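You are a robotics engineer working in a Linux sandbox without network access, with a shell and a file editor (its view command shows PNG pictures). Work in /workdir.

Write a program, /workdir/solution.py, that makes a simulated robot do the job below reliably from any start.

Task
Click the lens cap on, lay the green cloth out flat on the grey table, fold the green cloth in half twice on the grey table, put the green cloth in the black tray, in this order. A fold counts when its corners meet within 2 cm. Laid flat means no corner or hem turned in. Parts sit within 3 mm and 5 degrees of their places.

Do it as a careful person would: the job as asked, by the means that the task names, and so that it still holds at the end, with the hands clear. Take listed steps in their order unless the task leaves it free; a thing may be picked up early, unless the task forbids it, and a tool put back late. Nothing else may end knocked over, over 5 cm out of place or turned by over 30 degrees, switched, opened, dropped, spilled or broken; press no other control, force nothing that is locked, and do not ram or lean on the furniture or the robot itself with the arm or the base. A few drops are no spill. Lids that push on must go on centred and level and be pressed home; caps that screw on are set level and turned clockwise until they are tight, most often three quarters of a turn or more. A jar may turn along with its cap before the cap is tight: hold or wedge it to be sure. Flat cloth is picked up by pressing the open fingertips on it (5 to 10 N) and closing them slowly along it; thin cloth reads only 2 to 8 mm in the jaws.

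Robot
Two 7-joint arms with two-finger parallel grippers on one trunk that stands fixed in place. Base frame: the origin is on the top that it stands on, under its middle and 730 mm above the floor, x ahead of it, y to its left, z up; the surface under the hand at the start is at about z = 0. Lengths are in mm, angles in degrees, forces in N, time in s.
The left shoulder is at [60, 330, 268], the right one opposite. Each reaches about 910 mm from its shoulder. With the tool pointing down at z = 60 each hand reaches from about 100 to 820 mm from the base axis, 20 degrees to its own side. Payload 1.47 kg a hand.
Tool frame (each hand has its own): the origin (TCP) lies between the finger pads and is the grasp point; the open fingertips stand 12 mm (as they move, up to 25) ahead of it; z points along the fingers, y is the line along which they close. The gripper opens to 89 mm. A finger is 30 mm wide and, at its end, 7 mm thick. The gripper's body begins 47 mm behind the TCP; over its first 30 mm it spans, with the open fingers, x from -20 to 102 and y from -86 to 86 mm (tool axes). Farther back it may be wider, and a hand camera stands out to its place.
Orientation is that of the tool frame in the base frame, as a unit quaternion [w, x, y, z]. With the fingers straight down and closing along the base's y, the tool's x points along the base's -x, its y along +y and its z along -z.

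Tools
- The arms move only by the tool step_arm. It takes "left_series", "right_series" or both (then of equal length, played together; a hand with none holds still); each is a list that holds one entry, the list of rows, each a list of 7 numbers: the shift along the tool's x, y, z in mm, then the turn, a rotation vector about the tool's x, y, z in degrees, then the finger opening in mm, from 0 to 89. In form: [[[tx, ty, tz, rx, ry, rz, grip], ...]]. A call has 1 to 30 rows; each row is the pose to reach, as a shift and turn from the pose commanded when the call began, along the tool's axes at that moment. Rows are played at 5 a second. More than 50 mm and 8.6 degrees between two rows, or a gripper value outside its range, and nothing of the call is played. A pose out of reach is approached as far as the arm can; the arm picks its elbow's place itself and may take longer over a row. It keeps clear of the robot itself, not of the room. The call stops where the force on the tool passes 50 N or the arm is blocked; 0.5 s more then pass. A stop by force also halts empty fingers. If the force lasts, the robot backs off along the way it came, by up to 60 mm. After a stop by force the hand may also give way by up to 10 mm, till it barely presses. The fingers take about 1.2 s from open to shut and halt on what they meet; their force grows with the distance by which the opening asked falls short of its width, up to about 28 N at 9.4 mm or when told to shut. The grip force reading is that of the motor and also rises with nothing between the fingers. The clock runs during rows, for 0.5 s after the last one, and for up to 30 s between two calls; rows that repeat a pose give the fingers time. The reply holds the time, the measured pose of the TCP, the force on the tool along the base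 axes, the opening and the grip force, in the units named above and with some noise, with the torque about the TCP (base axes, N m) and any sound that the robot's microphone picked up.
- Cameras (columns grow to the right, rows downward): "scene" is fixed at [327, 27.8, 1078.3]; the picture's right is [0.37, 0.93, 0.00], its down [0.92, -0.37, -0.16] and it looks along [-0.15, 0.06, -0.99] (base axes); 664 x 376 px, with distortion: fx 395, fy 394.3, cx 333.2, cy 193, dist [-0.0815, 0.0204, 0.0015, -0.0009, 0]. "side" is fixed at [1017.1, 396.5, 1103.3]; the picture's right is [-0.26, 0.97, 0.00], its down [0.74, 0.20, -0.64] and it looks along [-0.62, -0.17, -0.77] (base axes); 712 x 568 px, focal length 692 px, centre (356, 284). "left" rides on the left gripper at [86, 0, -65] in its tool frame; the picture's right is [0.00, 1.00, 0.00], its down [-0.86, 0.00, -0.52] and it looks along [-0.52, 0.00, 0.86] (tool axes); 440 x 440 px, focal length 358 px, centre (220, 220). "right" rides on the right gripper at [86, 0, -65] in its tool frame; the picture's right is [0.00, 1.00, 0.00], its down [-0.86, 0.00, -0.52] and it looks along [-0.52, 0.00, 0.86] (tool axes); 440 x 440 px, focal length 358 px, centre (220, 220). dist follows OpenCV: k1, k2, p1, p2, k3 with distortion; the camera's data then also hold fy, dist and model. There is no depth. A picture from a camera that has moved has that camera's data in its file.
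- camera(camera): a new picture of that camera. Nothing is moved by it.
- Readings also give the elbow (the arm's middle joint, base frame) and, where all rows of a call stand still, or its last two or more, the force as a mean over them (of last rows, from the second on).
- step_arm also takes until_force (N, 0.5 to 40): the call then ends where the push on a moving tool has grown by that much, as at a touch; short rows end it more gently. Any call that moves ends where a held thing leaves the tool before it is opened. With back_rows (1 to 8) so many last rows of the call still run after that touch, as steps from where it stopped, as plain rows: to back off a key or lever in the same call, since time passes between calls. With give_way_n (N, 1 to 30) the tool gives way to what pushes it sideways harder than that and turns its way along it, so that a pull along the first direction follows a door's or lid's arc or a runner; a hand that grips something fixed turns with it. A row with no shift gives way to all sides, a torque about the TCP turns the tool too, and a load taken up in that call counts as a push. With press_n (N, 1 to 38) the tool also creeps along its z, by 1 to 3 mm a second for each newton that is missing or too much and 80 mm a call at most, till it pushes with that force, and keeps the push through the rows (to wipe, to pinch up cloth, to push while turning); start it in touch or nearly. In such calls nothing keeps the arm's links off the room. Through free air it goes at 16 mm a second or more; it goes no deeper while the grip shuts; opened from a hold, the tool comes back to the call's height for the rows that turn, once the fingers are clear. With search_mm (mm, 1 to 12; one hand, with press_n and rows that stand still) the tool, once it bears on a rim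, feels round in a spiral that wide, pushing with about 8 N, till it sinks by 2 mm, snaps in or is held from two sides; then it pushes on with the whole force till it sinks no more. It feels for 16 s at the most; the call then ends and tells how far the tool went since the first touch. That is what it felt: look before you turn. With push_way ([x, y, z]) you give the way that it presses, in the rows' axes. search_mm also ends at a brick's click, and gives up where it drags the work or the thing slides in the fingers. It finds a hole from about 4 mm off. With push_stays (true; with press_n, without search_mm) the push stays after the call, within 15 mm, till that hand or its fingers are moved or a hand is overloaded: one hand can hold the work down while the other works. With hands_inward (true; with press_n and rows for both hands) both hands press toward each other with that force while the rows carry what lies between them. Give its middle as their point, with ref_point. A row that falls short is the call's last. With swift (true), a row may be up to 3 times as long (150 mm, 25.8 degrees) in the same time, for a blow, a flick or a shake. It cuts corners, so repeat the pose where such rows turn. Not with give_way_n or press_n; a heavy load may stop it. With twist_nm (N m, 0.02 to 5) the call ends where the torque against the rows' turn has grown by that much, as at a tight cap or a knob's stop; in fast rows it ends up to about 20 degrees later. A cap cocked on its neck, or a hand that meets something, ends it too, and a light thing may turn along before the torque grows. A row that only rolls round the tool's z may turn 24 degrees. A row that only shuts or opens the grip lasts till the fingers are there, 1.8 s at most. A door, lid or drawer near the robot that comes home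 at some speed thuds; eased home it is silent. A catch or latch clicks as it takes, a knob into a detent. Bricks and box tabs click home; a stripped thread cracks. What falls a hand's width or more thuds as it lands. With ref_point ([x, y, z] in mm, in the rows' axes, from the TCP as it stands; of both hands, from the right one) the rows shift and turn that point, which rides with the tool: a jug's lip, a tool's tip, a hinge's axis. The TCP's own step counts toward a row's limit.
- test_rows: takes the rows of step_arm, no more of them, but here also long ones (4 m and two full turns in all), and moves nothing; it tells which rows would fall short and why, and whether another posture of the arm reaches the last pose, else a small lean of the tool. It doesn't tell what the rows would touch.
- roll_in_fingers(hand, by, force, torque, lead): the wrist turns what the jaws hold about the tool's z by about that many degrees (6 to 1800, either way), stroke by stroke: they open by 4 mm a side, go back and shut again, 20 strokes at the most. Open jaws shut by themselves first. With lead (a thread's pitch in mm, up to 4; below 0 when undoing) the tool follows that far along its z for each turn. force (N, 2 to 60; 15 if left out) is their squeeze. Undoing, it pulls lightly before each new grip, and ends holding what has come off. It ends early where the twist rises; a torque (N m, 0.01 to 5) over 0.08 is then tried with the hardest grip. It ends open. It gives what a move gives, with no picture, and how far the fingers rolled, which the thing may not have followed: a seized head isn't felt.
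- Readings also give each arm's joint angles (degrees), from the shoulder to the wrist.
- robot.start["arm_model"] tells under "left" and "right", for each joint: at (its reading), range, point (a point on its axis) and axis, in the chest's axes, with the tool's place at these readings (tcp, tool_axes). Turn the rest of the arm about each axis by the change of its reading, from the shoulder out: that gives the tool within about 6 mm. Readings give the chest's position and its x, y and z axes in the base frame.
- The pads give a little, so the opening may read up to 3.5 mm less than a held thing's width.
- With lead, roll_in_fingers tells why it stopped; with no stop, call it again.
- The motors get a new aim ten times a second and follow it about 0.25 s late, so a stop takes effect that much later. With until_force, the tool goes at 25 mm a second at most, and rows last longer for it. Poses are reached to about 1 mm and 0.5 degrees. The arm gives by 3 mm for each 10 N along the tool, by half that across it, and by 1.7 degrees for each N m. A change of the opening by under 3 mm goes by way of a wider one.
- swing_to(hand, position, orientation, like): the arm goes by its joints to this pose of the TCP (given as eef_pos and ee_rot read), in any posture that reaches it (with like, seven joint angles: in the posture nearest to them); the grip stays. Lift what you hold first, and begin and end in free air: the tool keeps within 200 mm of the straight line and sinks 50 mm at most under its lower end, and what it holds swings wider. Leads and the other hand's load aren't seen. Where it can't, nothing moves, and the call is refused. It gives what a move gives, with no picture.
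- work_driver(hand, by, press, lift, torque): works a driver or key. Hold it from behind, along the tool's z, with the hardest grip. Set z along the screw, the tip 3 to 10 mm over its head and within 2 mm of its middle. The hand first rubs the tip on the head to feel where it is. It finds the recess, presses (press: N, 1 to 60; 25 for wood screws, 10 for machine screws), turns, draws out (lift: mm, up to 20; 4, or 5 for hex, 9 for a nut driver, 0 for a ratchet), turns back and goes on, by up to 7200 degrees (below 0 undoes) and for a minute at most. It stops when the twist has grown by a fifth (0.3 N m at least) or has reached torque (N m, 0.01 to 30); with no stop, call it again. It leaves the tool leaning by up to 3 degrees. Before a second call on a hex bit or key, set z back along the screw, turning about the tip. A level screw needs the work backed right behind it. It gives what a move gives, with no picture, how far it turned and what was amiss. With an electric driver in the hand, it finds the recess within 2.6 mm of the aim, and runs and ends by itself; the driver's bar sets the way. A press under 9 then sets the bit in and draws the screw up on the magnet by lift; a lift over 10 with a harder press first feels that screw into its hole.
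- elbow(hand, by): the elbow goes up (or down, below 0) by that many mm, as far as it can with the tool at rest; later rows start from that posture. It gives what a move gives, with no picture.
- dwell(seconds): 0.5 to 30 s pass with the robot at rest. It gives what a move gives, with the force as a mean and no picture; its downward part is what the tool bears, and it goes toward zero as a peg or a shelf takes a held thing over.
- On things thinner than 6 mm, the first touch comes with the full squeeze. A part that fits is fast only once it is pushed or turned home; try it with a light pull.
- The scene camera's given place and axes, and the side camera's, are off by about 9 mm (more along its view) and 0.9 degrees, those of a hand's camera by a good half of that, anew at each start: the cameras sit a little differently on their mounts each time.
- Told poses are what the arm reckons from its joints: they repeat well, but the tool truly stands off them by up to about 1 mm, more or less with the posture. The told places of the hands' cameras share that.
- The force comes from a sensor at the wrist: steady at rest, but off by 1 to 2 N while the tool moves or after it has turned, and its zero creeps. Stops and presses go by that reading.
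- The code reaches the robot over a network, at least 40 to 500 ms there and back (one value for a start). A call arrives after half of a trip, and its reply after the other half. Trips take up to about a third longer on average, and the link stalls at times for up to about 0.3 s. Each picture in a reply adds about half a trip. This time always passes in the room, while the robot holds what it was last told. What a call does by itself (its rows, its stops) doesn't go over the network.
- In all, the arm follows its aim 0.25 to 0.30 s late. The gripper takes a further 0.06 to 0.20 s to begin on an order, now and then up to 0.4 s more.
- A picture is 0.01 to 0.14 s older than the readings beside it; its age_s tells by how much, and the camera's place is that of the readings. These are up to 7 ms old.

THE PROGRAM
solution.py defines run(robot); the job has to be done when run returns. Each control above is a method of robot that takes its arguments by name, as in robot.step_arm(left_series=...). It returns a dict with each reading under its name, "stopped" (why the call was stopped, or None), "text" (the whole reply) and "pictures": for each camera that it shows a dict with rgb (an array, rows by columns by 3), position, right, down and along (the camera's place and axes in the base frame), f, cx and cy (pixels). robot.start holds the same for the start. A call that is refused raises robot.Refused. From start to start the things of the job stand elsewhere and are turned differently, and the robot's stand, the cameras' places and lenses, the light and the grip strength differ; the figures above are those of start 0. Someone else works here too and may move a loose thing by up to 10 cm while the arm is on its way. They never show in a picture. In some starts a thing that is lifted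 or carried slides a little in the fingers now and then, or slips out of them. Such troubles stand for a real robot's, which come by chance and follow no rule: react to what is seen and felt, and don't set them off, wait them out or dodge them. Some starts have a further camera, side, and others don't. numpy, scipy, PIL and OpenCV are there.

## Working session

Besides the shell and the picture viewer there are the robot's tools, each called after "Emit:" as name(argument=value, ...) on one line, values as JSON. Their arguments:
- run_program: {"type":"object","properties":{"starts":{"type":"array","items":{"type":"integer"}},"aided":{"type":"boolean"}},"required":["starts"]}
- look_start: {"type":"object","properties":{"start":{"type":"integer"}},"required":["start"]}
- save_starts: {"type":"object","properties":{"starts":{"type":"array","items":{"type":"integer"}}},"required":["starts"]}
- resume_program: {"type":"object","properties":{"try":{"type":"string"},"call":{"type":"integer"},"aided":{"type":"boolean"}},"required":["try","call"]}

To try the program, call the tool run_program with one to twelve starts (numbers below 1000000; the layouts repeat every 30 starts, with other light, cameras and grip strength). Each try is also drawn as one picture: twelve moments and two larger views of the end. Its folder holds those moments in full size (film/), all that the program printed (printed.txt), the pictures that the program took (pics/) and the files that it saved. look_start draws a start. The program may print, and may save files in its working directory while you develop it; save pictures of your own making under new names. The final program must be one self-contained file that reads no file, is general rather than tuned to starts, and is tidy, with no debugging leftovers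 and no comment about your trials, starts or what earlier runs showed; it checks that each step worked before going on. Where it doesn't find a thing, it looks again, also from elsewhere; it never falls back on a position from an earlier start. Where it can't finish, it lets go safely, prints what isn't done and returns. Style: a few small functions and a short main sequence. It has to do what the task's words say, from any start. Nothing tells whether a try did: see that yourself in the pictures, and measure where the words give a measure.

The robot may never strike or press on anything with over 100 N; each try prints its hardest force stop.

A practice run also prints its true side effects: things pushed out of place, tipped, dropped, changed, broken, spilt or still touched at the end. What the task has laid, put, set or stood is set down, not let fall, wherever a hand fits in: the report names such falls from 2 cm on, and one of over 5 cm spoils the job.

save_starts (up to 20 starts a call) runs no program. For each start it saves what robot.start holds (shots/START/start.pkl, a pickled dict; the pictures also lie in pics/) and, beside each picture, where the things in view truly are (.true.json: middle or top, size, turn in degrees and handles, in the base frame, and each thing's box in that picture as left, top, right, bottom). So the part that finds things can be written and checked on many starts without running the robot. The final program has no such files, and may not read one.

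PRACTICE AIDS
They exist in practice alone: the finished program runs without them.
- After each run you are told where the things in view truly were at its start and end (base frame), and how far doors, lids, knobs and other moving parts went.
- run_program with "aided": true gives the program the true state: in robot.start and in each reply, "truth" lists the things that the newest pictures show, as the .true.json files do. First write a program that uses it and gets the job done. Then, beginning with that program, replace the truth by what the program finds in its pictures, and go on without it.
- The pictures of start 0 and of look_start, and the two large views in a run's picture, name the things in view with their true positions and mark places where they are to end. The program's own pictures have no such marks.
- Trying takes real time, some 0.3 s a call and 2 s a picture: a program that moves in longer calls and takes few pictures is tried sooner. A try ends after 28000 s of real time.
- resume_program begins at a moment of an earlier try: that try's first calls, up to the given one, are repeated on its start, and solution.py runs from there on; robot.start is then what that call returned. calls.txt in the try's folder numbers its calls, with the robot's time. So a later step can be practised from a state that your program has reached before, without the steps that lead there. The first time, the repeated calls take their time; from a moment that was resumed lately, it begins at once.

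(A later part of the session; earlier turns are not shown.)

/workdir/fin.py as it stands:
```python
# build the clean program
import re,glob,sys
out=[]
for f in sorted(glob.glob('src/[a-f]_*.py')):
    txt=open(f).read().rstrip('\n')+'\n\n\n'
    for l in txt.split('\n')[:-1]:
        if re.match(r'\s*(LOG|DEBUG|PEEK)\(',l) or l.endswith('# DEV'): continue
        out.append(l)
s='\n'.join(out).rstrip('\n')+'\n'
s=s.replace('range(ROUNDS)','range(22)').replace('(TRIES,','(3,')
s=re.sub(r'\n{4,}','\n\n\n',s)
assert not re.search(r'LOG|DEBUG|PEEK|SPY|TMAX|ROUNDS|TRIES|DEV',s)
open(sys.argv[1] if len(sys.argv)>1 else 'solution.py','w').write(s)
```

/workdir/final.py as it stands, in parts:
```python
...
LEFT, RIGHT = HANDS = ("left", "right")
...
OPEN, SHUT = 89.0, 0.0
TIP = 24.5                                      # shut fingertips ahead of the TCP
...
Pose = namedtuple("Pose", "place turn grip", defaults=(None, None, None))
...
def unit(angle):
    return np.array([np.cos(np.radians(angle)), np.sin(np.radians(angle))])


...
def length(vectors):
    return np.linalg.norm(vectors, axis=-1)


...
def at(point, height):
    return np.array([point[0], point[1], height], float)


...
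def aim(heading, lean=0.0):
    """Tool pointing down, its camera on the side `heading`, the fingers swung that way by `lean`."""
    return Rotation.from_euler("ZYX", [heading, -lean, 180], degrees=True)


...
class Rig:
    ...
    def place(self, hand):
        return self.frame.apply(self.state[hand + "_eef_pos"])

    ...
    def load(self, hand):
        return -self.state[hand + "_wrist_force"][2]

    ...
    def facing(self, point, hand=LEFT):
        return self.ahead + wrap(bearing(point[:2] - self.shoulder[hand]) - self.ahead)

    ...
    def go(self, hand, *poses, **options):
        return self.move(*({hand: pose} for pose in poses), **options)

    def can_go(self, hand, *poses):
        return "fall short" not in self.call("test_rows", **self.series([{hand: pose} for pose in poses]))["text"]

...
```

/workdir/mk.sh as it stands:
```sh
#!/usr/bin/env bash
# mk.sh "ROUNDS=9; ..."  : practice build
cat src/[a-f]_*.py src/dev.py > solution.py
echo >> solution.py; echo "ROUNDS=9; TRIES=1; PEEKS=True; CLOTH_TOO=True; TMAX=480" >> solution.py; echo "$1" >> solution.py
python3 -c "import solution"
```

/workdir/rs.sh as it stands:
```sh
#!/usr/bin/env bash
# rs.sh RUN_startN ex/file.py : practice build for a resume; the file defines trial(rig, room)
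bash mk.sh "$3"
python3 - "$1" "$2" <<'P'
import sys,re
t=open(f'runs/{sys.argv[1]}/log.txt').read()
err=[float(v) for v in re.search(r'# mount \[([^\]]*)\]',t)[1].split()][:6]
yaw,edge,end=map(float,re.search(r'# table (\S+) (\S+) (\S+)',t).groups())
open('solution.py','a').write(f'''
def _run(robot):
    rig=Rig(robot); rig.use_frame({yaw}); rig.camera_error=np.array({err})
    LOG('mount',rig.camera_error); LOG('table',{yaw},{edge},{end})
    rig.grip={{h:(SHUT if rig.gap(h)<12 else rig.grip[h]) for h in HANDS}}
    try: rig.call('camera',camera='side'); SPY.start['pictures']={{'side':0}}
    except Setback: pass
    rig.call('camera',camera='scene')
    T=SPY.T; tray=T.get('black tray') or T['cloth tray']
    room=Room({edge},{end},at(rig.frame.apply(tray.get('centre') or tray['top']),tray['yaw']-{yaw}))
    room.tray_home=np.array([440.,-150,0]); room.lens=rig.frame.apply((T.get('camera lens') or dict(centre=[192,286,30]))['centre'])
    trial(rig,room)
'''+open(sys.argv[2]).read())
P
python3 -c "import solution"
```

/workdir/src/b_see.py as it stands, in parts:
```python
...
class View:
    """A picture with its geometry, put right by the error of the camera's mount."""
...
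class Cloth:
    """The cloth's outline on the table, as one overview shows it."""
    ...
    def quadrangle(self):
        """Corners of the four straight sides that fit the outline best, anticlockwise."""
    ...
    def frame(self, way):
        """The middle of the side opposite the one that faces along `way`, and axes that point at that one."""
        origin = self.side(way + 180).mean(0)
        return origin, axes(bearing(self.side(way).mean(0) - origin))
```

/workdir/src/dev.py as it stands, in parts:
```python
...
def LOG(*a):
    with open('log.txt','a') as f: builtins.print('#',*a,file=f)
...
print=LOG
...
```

```bash
cd /workdir && grep -v "fall short" runs/051_start138/log.txt | cut -c1-330 | head -60
```

```text
# mount [-0.76 -1.64  0.83 -0.14  0.41 -0.12]
# table 45.0 -325.0 656.0
1 cam side
2 cam scene
3 [4s t=63.5] left [514.1, 24.3, 514.6] F [0.1, 0.1, 0.5] T [0.0, 0.01, 0.01] gap 74.0 0.0 q [-9, -34, 0, 102, 0, 101, 1] E [179, 261, 541] {'hand': 'left'}
4 cam left
# lens [413.  83.   0.] 0.62 0.24
5 [8s t=67.9] left [451.6, 51.7, 160.5] F [0.1, -0.1, 0.1] T [0.0, 0.0, 0.0] gap 74.0 0.1 q [-7, -14, 0, 143, 0, 84, 0] E [260, 202, 565] 
6 cam left
7 [12s t=70.8] left [515.3, 23.9, 512.6] F [0.0, 0.4, 0.5] T [-0.06, 0.01, 0.0] gap 74.0 0.1 q [-8, -34, -1, 102, -1, 101, 1] E [181, 263, 541] {'hand': 'left'}
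8 cam left
9 [15s t=75.1] left [361.7, 104.0, 132.7] F [-0.2, 0.1, -0.1] T [0.01, -0.02, -0.01] gap 74.0 0.2 q [-4, -34, 5, 164, 2, 83, -2] E [181, 267, 540] 
10 cam left
22 [23s t=79.6] left [351.4, 113.7, 111.3] F [0.0, 0.1, -0.1] T [-0.02, -0.01, 0.01] gap 0.0 18.8 q [-3, -42, 5, 171, 2, 79, -2] E [157, 291, 522] 
22  >> stopped in row 6 (left hand): the arm was blocked (arm near the robot's body); the commanded pose is now the measured one
# Trying again: the left hand is held up
23 [25s t=81.9] left [514.5, 23.3, 514.1] F [0.1, 0.4, 0.3] T [-0.04, 0.01, 0.0] gap 0.0 18.5 q [-8, -34, -1, 101, 0, 101, 1] E [181, 262, 541] {'hand': 'left'}
24 cam left
# lens [414.  82.   0.] 0.59 0.21
25 [30s t=85.5] left [454.8, 51.8, 161.1] F [-0.3, -0.1, -0.3] T [0.04, -0.02, -0.02] gap 0.0 18.9 q [-7, -13, 0, 142, 0, 84, 0] E [262, 202, 565] 
26 cam left
27 [32s t=87.8] left [514.4, 23.3, 515.3] F [0.3, 0.6, 0.6] T [-0.08, 0.05, 0.0] gap 0.0 19.2 q [-10, -34, 0, 101, 0, 101, 0] E [180, 260, 541] {'hand': 'left'}
28 cam left
29 [37s t=91.3] left [359.8, 105.1, 130.2] F [-0.4, 0.2, -0.4] T [-0.0, -0.01, 0.0] gap 0.0 19.3 q [-4, -34, 4, 164, 2, 83, -2] E [183, 267, 541] 
30 cam left
42 [46s t=95.8] left [349.7, 115.3, 107.3] F [-0.1, -0.1, -0.1] T [0.01, -0.01, -0.01] gap 0.0 18.3 q [-3, -43, 4, 172, 2, 78, -2] E [151, 297, 517] 
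42  >> left hand out of reach, approached as far as the arm can: row 5 (row 5: the arm would meet the robot's body; short by 6.0 mm and 1.0 degrees)
# Trying again: the left hand is held up
43 [49s t=98.3] left [515.1, 23.9, 514.0] F [-0.1, 0.2, 0.3] T [-0.04, -0.01, 0.01] gap 0.0 18.4 q [-8, -33, -1, 101, -1, 101, 1] E [182, 262, 541] {'hand': 'left'}
44 cam left
# lens [414.  83.   0.] 0.64 0.23
45 [53s t=101.9] left [454.0, 50.8, 160.9] F [-0.0, -0.1, -0.2] T [0.04, 0.02, -0.01] gap 0.0 19.1 q [-7, -14, 0, 143, 0, 84, 0] E [262, 201, 565] 
46 cam left
47 [56s t=104.9] left [514.5, 23.1, 513.8] F [0.2, 0.6, 0.5] T [-0.08, 0.03, -0.01] gap 0.0 18.7 q [-9, -34, 0, 102, 0, 101, 0] E [179, 260, 541] {'hand': 'left'}
48 cam left
49 [61s t=109.4] left [361.0, 104.2, 132.0] F [-0.0, -0.1, 0.1] T [0.01, -0.02, -0.01] gap 0.0 18.6 q [-4, -34, 4, 164, 2, 83, -2] E [183, 267, 540] 
50 cam left
62 [70s t=113.8] left [349.2, 115.7, 107.2] F [0.4, -0.0, -0.2] T [0.0, 0.06, 0.03] gap 0.0 18.5 q [-3, -43, 4, 172, 2, 78, -2] E [152, 298, 517] 
62  >> left hand out of reach, approached as far as the arm can: row 5 (row 5: the arm would meet the robot's body; short by 6.0 mm and 1.0 degrees)
# CRASH Traceback (most recent call last):
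  File "solution.py", line 1358, in run
    try: _run(s)
         ~~~~^^^
  File "solution.py", line 1375, in _run
    trial(rig,room)
    ~~~~~^^^^^^^^^^
  File "solution.py", line 1377, in trial
    persist(3,cap_lens,rig,room)
    ~~~~~~~^^^^^^^^^^^^^^^^^^^^^
  File "solution.py", line 1252, in persist
    return step(rig, *arguments)
  File "solution.py", line 761, in cap_lens
    grasp = approach_cap(rig, room, cap, lean)
  File "solution.py", line 674, in approach_cap
    draw_cap_out(rig, room, cap)
    ~~~~~~~~~~~~^^^^^^^^^^^^^^^^
  File "solution.py", line 655, in draw_cap_out
    go_round(rig, on_top(cap, HOVER))
    ~~~~~~~~^^^^^^^^^^^^^^^^^^^^^^^^^
  File "solution.py", line 609, in go_round
```

```bash
cd /workdir && cat > ex/h2.py <<'EOF'
def trial(rig,room):
    cap=rig.frame.apply([131,328,0])
    def on_top(foot, back, lean, roll, off=18):
        turn = aim(rig.facing(foot), lean)*Rotation.from_euler('z',roll,degrees=True)
        return Pose(at(foot[:2] + off * unit(rig.facing(foot)), 16) - turn.apply([0, 0, TIP+back]), turn, SHUT)
    for roll,leans in ((0,(-20,-25)),(90,(-20,-25,-30)),(130,(-25,-30,-35)),(165,(-30,-35,-40,-45))):
        for lean in leans:
            a=rig.go(LEFT,on_top(cap,130,lean-8,roll))
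            ok=rig.can_go(LEFT,*(on_top(cap,b,lean,roll) for b in (60,30,0)))
            LOG('TRY',roll,lean,a,ok)
            if ok:
                rig.go(LEFT,on_top(cap,50,lean,roll))
                rig.go(LEFT,on_top(cap,-3,lean,roll),until_force=1.5)
                LOG('TIP',(rig.place(LEFT)+rig.turn(LEFT).apply([0,0,TIP])-cap).round(1))
                rig.go(LEFT,on_top(cap,90,lean,roll))
EOF
bash rs.sh 049_start138 ex/h2.py "PEEKS=()"
```

```text
(no output)
```

Emit:
resume_program(try="049_start138", call=42, aided=true)

```text
start 138: the program ran to its end; ended at 81 s after 26 calls; force stops 0; side effects: none; picture: runs/052_start138/film.png
truly, at the start (base frame, mm): camera lens middle [231.0, 349.0, 30.0], turned 117.0 degrees; lens cap middle [164.0, 270.0, 8.0], turned 170.0 degrees; green cloth middle [445.0, 243.0, 23.0], its own corners [[374.0, 218.0, 5.0], [447.0, 258.0, 5.0], [586.0, 273.0, 2.0], [368.0, 298.0, 5.0]], 26% lying open; grey table top [-7.0, 35.0, 0.0], turned 45.0 degrees; cloth tray top [397.0, 215.0, 4.0], turned 56.0 degrees; black tray middle [397.0, 215.0, 15.0], turned 56.0 degrees
truly, at the end (base frame, mm): camera lens middle [231.0, 349.0, 30.0], turned 117.0 degrees; lens cap middle [131.0, 328.0, 8.0], turned 172.0 degrees; green cloth middle [445.0, 243.0, 23.0], its own corners [[374.0, 218.0, 5.0], [447.0, 258.0, 5.0], [586.0, 273.0, 2.0], [368.0, 298.0, 5.0]], 26% lying open; cloth tray top [397.0, 215.0, 4.0], turned 56.0 degrees; black tray middle [397.0, 215.0, 15.0], turned 56.0 degrees
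```

```bash
cd /workdir && cut -c1-260 runs/052_start138/log.txt | head -70
```

```text
# mount [-0.76 -1.64  0.83 -0.14  0.41 -0.12]
# table 45.0 -325.0 656.0
1 cam side
2 cam scene
3 [3s t=62.6] left [386.4, 73.4, 152.6] F [-0.1, -0.3, -0.2] T [0.04, -0.0, -0.01] gap 27.9 1.4 q [-4, -32, 5, 158, 2, 82, -2] E [188, 261, 544] 
4  >> left hand would fall short: row 3 (row 3: the arm would meet the robot's body; short by 27.0 mm and 0.0 degrees; no clear posture reaches the last pose from here)
# TRY 0 -20 True False
5 [5s t=63.9] left [395.6, 64.8, 145.4] F [-0.1, 0.1, -0.2] T [0.0, 0.0, 0.0] gap 0.0 18.6 q [-4, -23, 6, 154, 2, 82, -2] E [222, 230, 558] 
6  >> left hand would fall short: row 3 (row 3: the arm would meet the robot's body; short by 23.0 mm and 0.0 degrees; no clear posture reaches the last pose from here)
# TRY 0 -25 True False
7 [8s t=67.3] left [386.4, 73.5, 152.3] F [0.1, -0.1, -0.8] T [0.06, 0.04, 0.0] gap 0.0 18.9 q [12, -33, -10, 158, -4, 82, -85] E [220, 293, 542] 
8  >> left hand would fall short: row 2, 3 (row 2: the arm would meet the robot's body; short by 4.0 mm and 0.0 degrees; no clear posture reaches the last pose from here)
# TRY 90 -20 True False
9 [10s t=68.5] left [395.0, 65.9, 146.3] F [0.1, 0.1, -0.8] T [0.03, 0.06, 0.02] gap 0.0 19.1 q [13, -24, -11, 154, -3, 82, -86] E [246, 257, 557] 
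10  >> left hand would fall short: row 3 (row 3: the arm would meet the robot's body; short by 11.0 mm and 0.0 degrees; no clear posture reaches the last pose from here)
# TRY 90 -25 True False
11 [11s t=69.6] left [401.9, 57.0, 136.9] F [-0.1, 0.0, -1.0] T [0.06, 0.05, 0.0] gap 0.0 18.8 q [14, -14, -12, 149, -2, 83, -88] E [273, 216, 565] 
12  >> left hand would fall short: row 3 (row 3: the arm would meet the robot's body; short by 5.0 mm and 0.0 degrees; no clear posture reaches the last pose from here)
# TRY 90 -30 True False
13 [13s t=71.9] left [395.1, 64.6, 145.7] F [-0.1, 0.1, -1.4] T [0.07, 0.07, 0.01] gap 0.0 18.5 q [18, -24, -16, 154, -4, 83, -125] E [256, 261, 557] 
14  >> left hand would fall short: row 3 (row 3: the arm would meet the robot's body; short by 19.0 mm and 0.0 degrees; no clear posture reaches the last pose from here)
# TRY 130 -25 True False
15 [14s t=73.1] left [401.9, 57.0, 138.0] F [-0.1, 0.1, -1.3] T [0.08, 0.09, 0.01] gap 0.0 19.3 q [19, -15, -17, 149, -3, 84, -126] E [277, 223, 564] 
16  >> left hand would fall short: row 3 (row 3: the arm would meet the robot's body; short by 14.0 mm and 0.0 degrees; no clear posture reaches the last pose from here)
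# TRY 130 -30 True False
17 [16s t=74.3] left [409.6, 49.6, 129.0] F [-0.2, 0.4, -1.8] T [0.1, 0.1, 0.01] gap 0.0 18.6 q [19, -6, -17, 144, -1, 85, -128] E [297, 182, 565] 
18  >> left hand would fall short: row 3 (row 3: the arm would meet the robot's body; short by 11.0 mm and 0.0 degrees; no clear posture reaches the last pose from here; it does with the tool turned by [-8.0, -11.0, 6.0] degrees about the base axes)
# TRY 130 -35 True False
19 [18s t=76.3] left [401.8, 57.3, 137.3] F [-0.4, 0.4, -1.8] T [0.08, 0.07, 0.01] gap 0.0 18.5 q [21, -15, -20, 149, -4, 83, -161] E [280, 225, 564] 
20  >> left hand would fall short: row 2, 3 (row 2: the arm would meet the robot's body; short by 5.0 mm and 0.0 degrees; no clear posture reaches the last pose from here)
# TRY 165 -30 True False
21 [19s t=77.5] left [409.7, 50.1, 129.1] F [-0.4, 0.5, -2.0] T [0.09, 0.12, 0.02] gap 0.0 18.7 q [22, -6, -20, 144, -2, 85, -163] E [298, 184, 565] 
22  >> left hand would fall short: row 3 (row 3: the arm would meet the robot's body; short by 15.0 mm and 0.0 degrees; no clear posture reaches the last pose from here)
# TRY 165 -35 True False
23 [21s t=78.6] left [415.4, 42.4, 119.3] F [-0.4, 0.2, -1.9] T [0.13, 0.13, -0.01] gap 0.0 18.6 q [22, 2, -20, 140, 0, 87, -165] E [315, 144, 559] 
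24  >> left hand would fall short: row 3 (row 3: the arm would meet the robot's body; short by 13.0 mm and 0.0 degrees; no clear posture reaches the last pose from here)
# TRY 165 -40 True False
25 [23s t=80.6] left [422.6, 37.3, 109.8] F [-0.4, 0.4, -2.1] T [0.14, 0.14, 0.01] gap 0.0 18.5 q [21, 10, -20, 134, 2, 90, -168] E [332, 107, 548] 
26  >> left hand would fall short: row 3 (row 3: the arm would meet the robot's body; short by 9.0 mm and 0.0 degrees; no clear posture reaches the last pose from here; it does with the tool turned by [-10.0, -4.0, 10.0] degrees about the base axes)
# TRY 165 -45 True False
```

```bash
cd /workdir && cp old/src11/d_cap.py src/d_cap.py && python3 fin.py && cmp solution.py final.py; cat mu.py mz.py; python3 mu.py 049 139 8
```

```text
# mu.py RUN START n : last n pictures of an unaided run, cropped round the cloth
import sys,glob,cv2,numpy as np,re
run=sys.argv[1]; n=int(sys.argv[3]); rows=[]
for st in sys.argv[2].split(','):
    fs=sorted(glob.glob(f'runs/{run}_start{st}/pics/*_left.png'),key=lambda f:int(re.search(r'(\d+)_left',f)[1]))
    fs=fs[-n:] if len(sys.argv)<5 else [f for f in fs if int(re.search(r'(\d+)_left',f)[1])<=int(sys.argv[4])][-n:]
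    for f in fs:
        im=cv2.imread(f); b,g,r=np.moveaxis(im.astype(float),-1,0); m=cv2.erode(((g>1.3*r+3)&(g>1.2*b+3)).astype(np.uint8),np.ones((5,5)))
        if m.sum()>200:
            k,lab,stt,_=cv2.connectedComponentsWithStats(m); x,y,w,h,_=stt[1+np.argmax(stt[1:,4])]; s=max(w,h)+40
            im=cv2.getRectSubPix(im,(int(s),int(s)),(float(x+w/2),float(y+h/2)))
        im=cv2.resize(im,(300,300),interpolation=cv2.INTER_CUBIC); cv2.putText(im,st+' '+f.split('/')[-1][:-9],(4,16),0,.5,(0,255,255),1); rows.append(im)
C=6
while len(rows)%C: rows.append(np.zeros_like(rows[0]))
cv2.imwrite('v/a.png',np.vstack([np.hstack(rows[i:i+C]) for i in range(0,len(rows),C)]))
# mz.py RUN_startN pic:corner,... zoom on a corner (tr, br, tl, bl)
import sys,cv2,numpy as np
rows=[]
for a in sys.argv[2].split(','):
    n,c=a.split(':'); im=cv2.imread(f'runs/{sys.argv[1]}/pics/{n}_left.png'); b,g,r=np.moveaxis(im.astype(float),-1,0); m=cv2.erode(((g>1.3*r+3)&(g>1.2*b+3)).astype(np.uint8),np.ones((5,5)))
    k,lab,stt,_=cv2.connectedComponentsWithStats(m); P=np.argwhere(lab==1+np.argmax(stt[1:,4]))[:,::-1]
    w=np.array([1 if c[1]=='r' else -1,1 if c[0]=='b' else -1]); p=P[np.argmax(P@w)]-12*w
    im=cv2.resize(cv2.getRectSubPix(im,(60,60),(float(p[0]),float(p[1]))),(300,300),interpolation=cv2.INTER_CUBIC); cv2.putText(im,a,(4,16),0,.5,(0,255,255),1); rows.append(im)
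C=4
while len(rows)%C: rows.append(np.zeros_like(rows[0]))
cv2.imwrite('v/a.png',np.vstack([np.hstack(rows[i:i+C]) for i in range(0,len(rows),C)]))
```

View /workdir/v/a.png

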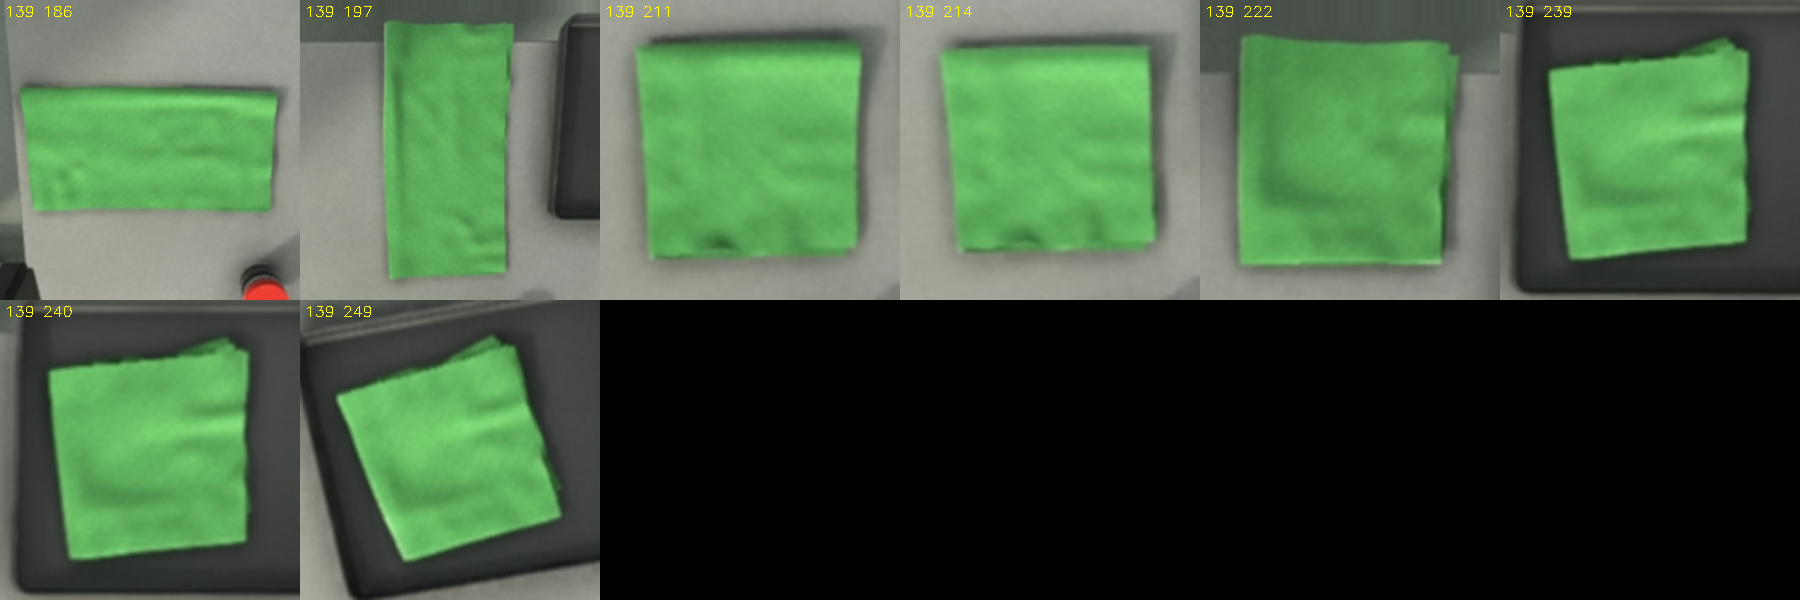

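```bash
cd /workdir && cat > uq.py <<'EOF'
# outline figures of the first look at the cloth in the tray, unaided runs
import sys,glob,json,re,cv2,numpy as np,final as S
F=S.Rotation.from_euler('z',-45,degrees=True)
for run in sys.argv[1:]:
  for d in sorted(glob.glob(f'runs/{run}_start*')):
    fs=sorted(glob.glob(d+'/pics/*_left.png'),key=lambda f:int(re.search(r'(\d+)_left',f)[1]))
    o=[]
    for f in (fs[-3],fs[-1]):
        p=json.load(open(f[:-3]+'json')); p['rgb']=cv2.imread(f)[...,::-1]
        try: c=S.Cloth(S.View(p,F,np.zeros(6)),10)
        except S.Setback: continue
        q=c.quadrangle(); sides=np.sort(S.length(np.roll(q,-1,0)-q))
        cut=S.length(c.outline[:,None]-q).min(0).max()
        st=[cv2.pointPolygonTest(q.astype(np.float32),p.tolist(),True) for p in c.outline]
        o.append(f'{sides.round().astype(int)} cut {cut:4.1f} in {max(st):4.1f} out {-min(st):4.1f} sp {c.spread:.3f}')
    print(d[5:],' | '.join(o))
EOF
python3 uq.py 041 049
```

```text
041_start120 [160 162 162 163] cut  5.1 in  3.6 out  2.5 sp 0.272 | [158 161 162 167] cut  4.5 in  3.0 out  1.4 sp 0.272
041_start121 [161 162 163 167] cut  5.3 in  3.6 out  1.9 sp 0.275 | [157 161 164 168] cut  6.5 in  5.6 out  1.7 sp 0.273
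041_start122 [160 162 164 164] cut  4.1 in  2.9 out  2.2 sp 0.274 | [160 161 162 164] cut  4.6 in  4.1 out  2.3 sp 0.271
041_start123 [159 159 162 163] cut  5.6 in  3.8 out  2.7 sp 0.268 | [160 161 161 165] cut  5.9 in  4.5 out  1.1 sp 0.271
041_start124 [152 158 166 167] cut  4.4 in  3.6 out  2.0 sp 0.268 | [151 158 163 167] cut  4.8 in  3.4 out  3.0 sp 0.265
041_start125 [160 161 163 165] cut  6.1 in  4.6 out  2.0 sp 0.272 | [161 161 165 166] cut  7.3 in  5.2 out  1.5 sp 0.275
041_start126 [160 160 163 165] cut  5.0 in  4.0 out  3.8 sp 0.272 | [158 159 160 165] cut  5.7 in  4.6 out  3.0 sp 0.266
041_start127 [154 157 160 166] cut  5.4 in  3.8 out  3.6 sp 0.262 | [153 156 160 163] cut  5.9 in  3.8 out  3.7 sp 0.259
041_start128 [157 161 170 173] cut  9.6 in  6.6 out  5.5 sp 0.283 | [156 162 166 175] cut  7.5 in  6.0 out  4.7 sp 0.280
041_start129 [156 159 161 166] cut  6.3 in  5.3 out  3.6 sp 0.266 | [155 157 160 168] cut  8.2 in  5.5 out  2.2 sp 0.263
041_start130 [308 309 311 311] cut  3.0 in  4.3 out  3.0 sp 0.990 | [308 309 311 314] cut  3.1 in  3.3 out  2.9 sp 0.997
041_start131 [157 164 164 166] cut  5.8 in  4.0 out  3.5 sp 0.275 | [159 160 164 165] cut  5.5 in  4.5 out  1.4 sp 0.272
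049_start132 [161 164 165 168] cut  4.7 in  3.0 out  2.5 sp 0.280 | [161 161 164 166] cut  5.8 in  5.5 out  2.0 sp 0.274
049_start133 [160 162 165 169] cut  5.6 in  4.3 out  2.4 sp 0.277 | [155 162 162 170] cut  7.3 in  5.6 out  2.5 sp 0.271
049_start134 [158 159 159 160] cut  4.4 in  3.0 out  1.4 sp 0.262 | [159 160 161 161] cut  5.3 in  3.7 out  1.3 sp 0.266
049_start135 [158 158 160 160] cut  5.0 in  3.0 out  1.0 sp 0.262 | [156 158 161 162] cut  4.4 in  3.0 out  1.2 sp 0.263
049_start136 [155 157 162 164] cut  7.1 in  4.9 out  3.8 sp 0.263 | [156 157 162 164] cut  6.7 in  4.3 out  2.0 sp 0.263
049_start137 [162 163 166 167] cut  4.6 in  3.1 out  2.2 sp 0.280 | [158 162 163 164] cut  3.6 in  2.6 out  1.8 sp 0.272
049_start138 
049_start139 [156 160 164 169] cut  7.4 in  5.7 out  4.8 sp 0.273 | [156 161 166 167] cut  9.3 in  6.5 out  4.0 sp 0.272
049_start140 [162 163 166 167] cut  4.2 in  2.7 out  2.4 sp 0.280 | [163 163 165 167] cut  4.8 in  3.8 out  1.5 sp 0.281
049_start141 [157 157 158 164] cut  6.5 in  4.5 out  2.9 sp 0.263 | [160 160 160 160] cut  7.3 in  5.5 out  1.7 sp 0.264
049_start142 [163 164 167 168] cut  4.6 in  3.0 out  2.7 sp 0.285 | [158 160 164 169] cut  6.5 in  4.6 out  2.1 sp 0.274
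049_start143 [161 162 163 165] cut  7.9 in  5.4 out  2.8 sp 0.274 | [160 162 167 168] cut  7.5 in  5.2 out  2.2 sp 0.277
```

```bash
cd /workdir && cat > gp.py <<'EOF'
import sys,glob,re,numpy as np
for run in sys.argv[1:]:
  for d in sorted(glob.glob(f'runs/{run}_start*')):
    o=None
    for l in open(d+'/log.txt'):
        m=re.match(r'CLOTH (\d+) t=(\d+) (\S+) sp (\S+) \| (.*)',l)
        if m:
            e=re.search(r'\) \[(.*)\]',m[5]); e=e[1].split(', ')[-1] if e else '?'
            if m[3]=='fold2': o=[f'@{m[1]}',e]
            elif o: o.append(e)
            if m[3]=='tray' and o: print(d[5:],*o); o=None
        elif o and l.startswith('# gaps'): o.append('('+' '.join(l.split()[2:4])+')')
EOF
python3 gp.py 038 039 040 044; python3 fc.py 039,040,044 | sed -n '/^fold2/,$p'
```

```text
038_start4 @77 11 11 (4.8 5.2) (4.8 4.8) 10
039_start103 @147 10 10 (4.8 4.5) (4.5 4.5) 9
039_start61 @235 23 23 (5.5 6.8) (5.2 5.5) 19
039_start62 @149 9 11 (4.9 5.1) (4.3 4.9) 18
039_start62 @431 26 23 (5.1 5.1) (4.9 4.9) 20
039_start65 @236 24 22 (4.8 4.5) (4.0 4.5) 21
039_start66 @201 12 16 (4.4 5.6) (4.4 5.2) 12
039_start67 @173 11 12 (4.3 4.3) (4.1 4.3) 10
039_start74 @152 21 21 (6.5 6.5) (4.8 4.1) 17
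039_start78 @166 10 9 (5.1 6.5) (5.1 4.3) 5
039_start84 @137 18 18 (5.7 4.6) (5.7 4.2) 16
039_start87 @333 9 11 11 (6.5 4.8) (6.5 4.4) 10
039_start88 @212 11 9 (5.5 4.9) (5.2 4.9) 11
039_start89 @208 16 18 (5.3 5.3) (5.0 4.3) 17
040_start64 @175 9 9 (4.8 5.2) (4.8 4.4) 12
040_start68 @146 14 14 13 (6.1 5.1) (5.6 5.1) 13
040_start69 @204 11 10 (5.9 4.5) (5.2 4.5) 8
040_start70 @264 10 11 (4.5 4.5) (4.5 4.5) 9
040_start71 @260 10 13 (5.2 5.6) (4.8 5.2) 14
040_start75 @175 14 20 (6.5 5.4) (6.1 5.1) 18
040_start76 @274 14 14 (6.0 4.5) (4.8 4.5) 14
040_start77 @132 19 19 (4.8 4.5) (4.5 4.5) 23
040_start79 @147 8 7 (4.9 4.9) (4.9 4.6) 7
040_start83 @199 9 12 (4.7 4.4) (4.7 4.4) 8
044_start121 @296 12 18 (6.4 6.8) (4.8 5.2) 15
044_start129 @183 5 5 5 (5.2 4.8) (4.8 4.3) 5
044_start130 @233 22 23 23 (4.9 6.5) (4.9 4.3) 24
044_start75 @269 10 12 12 (4.8 4.4) (4.4 4.4) 10
044_start77 @162 10 11 (6.1 5.1) (5.8 4.5) 12
044_start85 @176 10 11 (4.8 6.5) (4.8 5.3) 9
044_start86 @288 15 16 (4.9 5.2) (4.9 5.2) 15
044_start90 @314 17 16 18 (7.4 4.3) (7.4 4.3) 15
044_start91 @286 19 27 (4.9 4.3) (4.9 4.3) 21
044_start92 @254 15 18 (6.1 5.8) (4.8 5.1) 18
fold2 (outward u, outward v, z): a-A | b-A | B-A | zA max
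039_start103     3    2    1 |    5    5    2 |    5    5    7 |    1   10
039_start61      0    6    0 |   -3    2    8 |    2   -6   19 |    2   23
039_start62     -1   -2    2 |   -6    5    5 |   -5    1    6 |    1    9
039_start62      0    0    4 |  -11    9    6 |    1  -14    9 |    1   26
039_start65      1    3    1 |   -2   14    4 |   -2  -10    7 |    1   24
039_start66      1   -1    2 |   -2    2    3 |    0  -10    5 |    7   12
039_start67      2   -4    4 |    0    6    1 |    2    0    7 |    1   11
039_start74    -12    1   -3 |    4   -3    1 |    6   -7    4 |    6   21
039_start78      2    0    2 |    6   -2    3 |    9   -2    5 |    1   10
039_start84    -11    2    2 |    7    0    1 |    5    0    6 |    1   18
039_start87      2   -1    2 |    8    0    4 |    6   -1    7 |    5    9
039_start88      0    5    2 |    3    3    4 |    4    0   10 |    1   11
039_start89     -5    2    1 |   -9   -4    5 |    3   -1   15 |    1   16
040_start64      2    2    1 |    6    4    3 |    7    1    5 |    1    9
040_start68      0   -2    2 |   -5    6    2 |    6   -3    1 |    1   14
040_start69      5   -2    1 |    6    3    1 |    7    0    8 |    1   11
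040_start70      1   -4    1 |    4    3    5 |    5   -6    6 |    7   10
040_start71      0    3    1 |   -5    7    4 |   -5    7    6 |    4   10
040_start75     -3    0    4 |    0    6    5 |   -8    1   12 |    1   14
040_start76     -8    0    2 |   -4    5    9 |   -5    3   13 |    1   14
040_start77      1    2    2 |   -9   17    0 |   -6   13    8 |    2   19
040_start79      0    5    3 |    2    6    5 |    6    1    5 |    1    8
040_start83      0    4    4 |    3    5    6 |    2    4    8 |    1    9
044_start121    -6    2    6 |   -3    2    8 |    1   -7    9 |    1   12
044_start129    -1    1    1 |   -3   -1    3 |    1   -2    5 |    4    5
044_start130    -1    9    4 |    5    1    8 |  -17    5    8 |    1   22
044_start75      1    0    2 |    6    4    4 |    3   -6    5 |    1   10
044_start77      5    3    1 |   -1   10    2 |    0    5    4 |    1   10
044_start85     -1    6    0 |    6    1    3 |    4   -1    5 |    1   10
044_start86     -1    0    4 |   -2   -3    8 |   -1   -5   14 |    1   15
044_start90     -4    2    3 |   10    0    5 |   10   -7    7 |    6   17
044_start91      9   13    5 |    8   16    7 |    8   14    9 |    1   19
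044_start92     -4    2    3 |    5    3    4 |    3   -5   14 |    1   15
median           0    2    2 |    2    3    4 |    3   -1    7 |    1   12
sd               4    3    2 |    5    5    2 |    6    6    4 |    2    5
pre3 (outward u, outward v, z): a-A | b-A | B-A | zA max
039_start103     2    2    1 |    3    5    1 |    6    4    7 |   -2   10
039_start61      1    5    0 |   -1    1    7 |    3   -6   20 |   -1   23
039_start62     -1   -2    2 |   -6    4    8 |   -5    1    9 |   -4   11
039_start62      6    0    9 |   -2   10   16 |    5  -12   18 |  -12   23
039_start65      2    2    4 |    1   14   10 |    1   -8   14 |   -9   22
039_start66      4   -1    9 |    3    3   10 |    2   -8   14 |   -9   16
039_start67      4   -3    7 |    0    7    4 |    4    0   11 |   -4   12
039_start74    -11    0   -3 |    5   -4    0 |    7   -7    4 |    5   21
039_start78      1    0    1 |    4   -1    2 |    8   -2    3 |    0    9
039_start84    -11    3    6 |    6    0    1 |    5    0    8 |   -4   18
039_start87      3    0    1 |    8    1    3 |    8   -1    7 |    2   11
039_start88      0    4    3 |    2    3    4 |    5    0    7 |   -1    9
039_start89     -4    1    3 |   -7   -4    7 |    6   -1   17 |   -4   18
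040_start64      3    3    2 |    6    5    3 |    7    0    5 |   -1    9
040_start68      0   -1    2 |   -4    7    3 |    6   -2    2 |   -2   13
040_start69      3   -1    1 |    4    2    0 |    7    0    7 |   -1   10
040_start70      0   -6    0 |    3    2    3 |    5   -8    5 |    3   11
040_start71     -2    5    0 |   -4    9    6 |   -4    9    8 |   -9   13
040_start75      2    1   10 |    4    6   11 |   -2    1   20 |  -10   20
040_start76     -6    2    5 |   -2    7   11 |   -3    5   13 |   -7   14
040_start77      0    3    2 |   -9   17    3 |   -5   13   13 |   -3   19
040_start79      1    3    4 |    1    5    5 |    5    0    5 |   -3    7
040_start83      2    3    6 |    5    5    8 |    5    3   11 |   -5   12
044_start121    -2    3   13 |    3    4   15 |    5   -6   16 |  -11   18
044_start129     0    1    2 |   -2   -2    3 |    2   -2    4 |   -2    5
044_start130    -1    8    4 |    6    1    7 |  -16    5   10 |   -1   23
044_start75      4    0    6 |    9    4    7 |    6   -6    9 |   -7   12
044_start77      6    4    1 |    0   11    3 |    1    6    5 |    0   11
044_start85      0    7    2 |    8    2    5 |    6    0    8 |   -6   11
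044_start86     -1    1    4 |   -1   -2    9 |    1   -4   15 |   -6   16
044_start90     -6    2    3 |    8    0    4 |    9   -8    5 |    4   18
044_start91     15   16    9 |   15   17   13 |   15   16   15 |  -12   27
044_start92     -3    2    4 |    7    3    5 |    5   -5   17 |   -4   18
median           0    2    3 |    3    4    5 |    5    0    9 |   -4   13
sd               5    4    3 |    5    5    4 |    5    6    5 |    4    5
tray (outward u, outward v, z): a-A | b-A | B-A | zA max
039_start103     1    2    1 |    2    3    2 |    3    0    8 |    5    9
039_start61     -3    3   -1 |   -8    0    3 |   -2   -5   16 |    7   19
039_start62    -10    2    2 |  -15    8    5 |  -16    5    6 |    6   18
039_start62      0   -2    4 |   -8   11    7 |   -1   -8   10 |    5   20
039_start65     -2    1    1 |   -3   12    3 |   -3   -8   10 |    5   21
039_start66      2   -1    2 |    3    1    4 |    2   -9    8 |    9   12
039_start67     -1   -2    7 |   -3    8    5 |   -3    1   10 |    5   10
039_start74     -8    3   -3 |    6   -3    2 |    5   -4    5 |   11   17
039_start78     -1    0    1 |    0   -2    2 |    2   -2    4 |    8    5
039_start84    -11    7    2 |    3    1    1 |    2    0    7 |    5   16
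039_start87      4   -1    1 |    7   -1    3 |    7   -4    6 |   10   10
039_start88      0    5    4 |    0    4    6 |    1    1   11 |    5   11
039_start89     -4    0    2 |  -10   -6    5 |    3   -6   16 |    5   17
040_start64     -5    6    3 |   -5    9    6 |   -5    5    7 |   16   12
040_start68     -2   -2    2 |   -9    5    2 |    0   -4    2 |    5   13
040_start69      3   -1    2 |    0    2    2 |    1   -2    8 |    6    8
040_start70     -6    0   -3 |   -6    6    1 |   -5   -3    2 |   19    9
040_start71     -3    3   -1 |   -7    8    2 |  -12    7    2 |   11   14
040_start75     -4    2    5 |   -5    6    5 |   -9    1   15 |    5   18
040_start76     -9    2    2 |   -7    6    8 |   -8    2   11 |    5   14
040_start77     -1    1    2 |  -14   18   -1 |  -12   13   10 |    7   23
040_start79     -3    3    2 |   -4    4    4 |   -2   -1    5 |    6    7
040_start83     -1    4    5 |    0    5    6 |    0    2    8 |    5    8
044_start121   -10    0    6 |  -10    1    8 |   -8   -8   10 |    5   15
044_start129    -2    3    1 |   -3    0    2 |   -3   -1    4 |   10    5
044_start130    -1    8    2 |    1    2    6 |  -22    6    7 |    6   24
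044_start75      3   -1    3 |    6    2    4 |    3   -7    6 |    5   10
044_start77     -2    4    1 |   -6   10    2 |   -6    5    5 |    5   12
044_start85     -3    8    0 |   -3    3    5 |   -5    1    6 |    5    9
044_start86     -5    3    2 |   -7    0    5 |   -9   -2   12 |    7   15
044_start90     -1    0    2 |   10   -2    4 |   10  -10    5 |    8   15
044_start91      9   15    6 |    7   17    7 |    7   16   11 |    5   21
044_start92     -3    0    2 |    2    0    5 |    0   -8   16 |    5   18
median          -2    2    2 |   -3    3    4 |   -2   -1    8 |    5   14
sd               4    4    2 |    6    5    2 |    7    6    4 |    3    5
```

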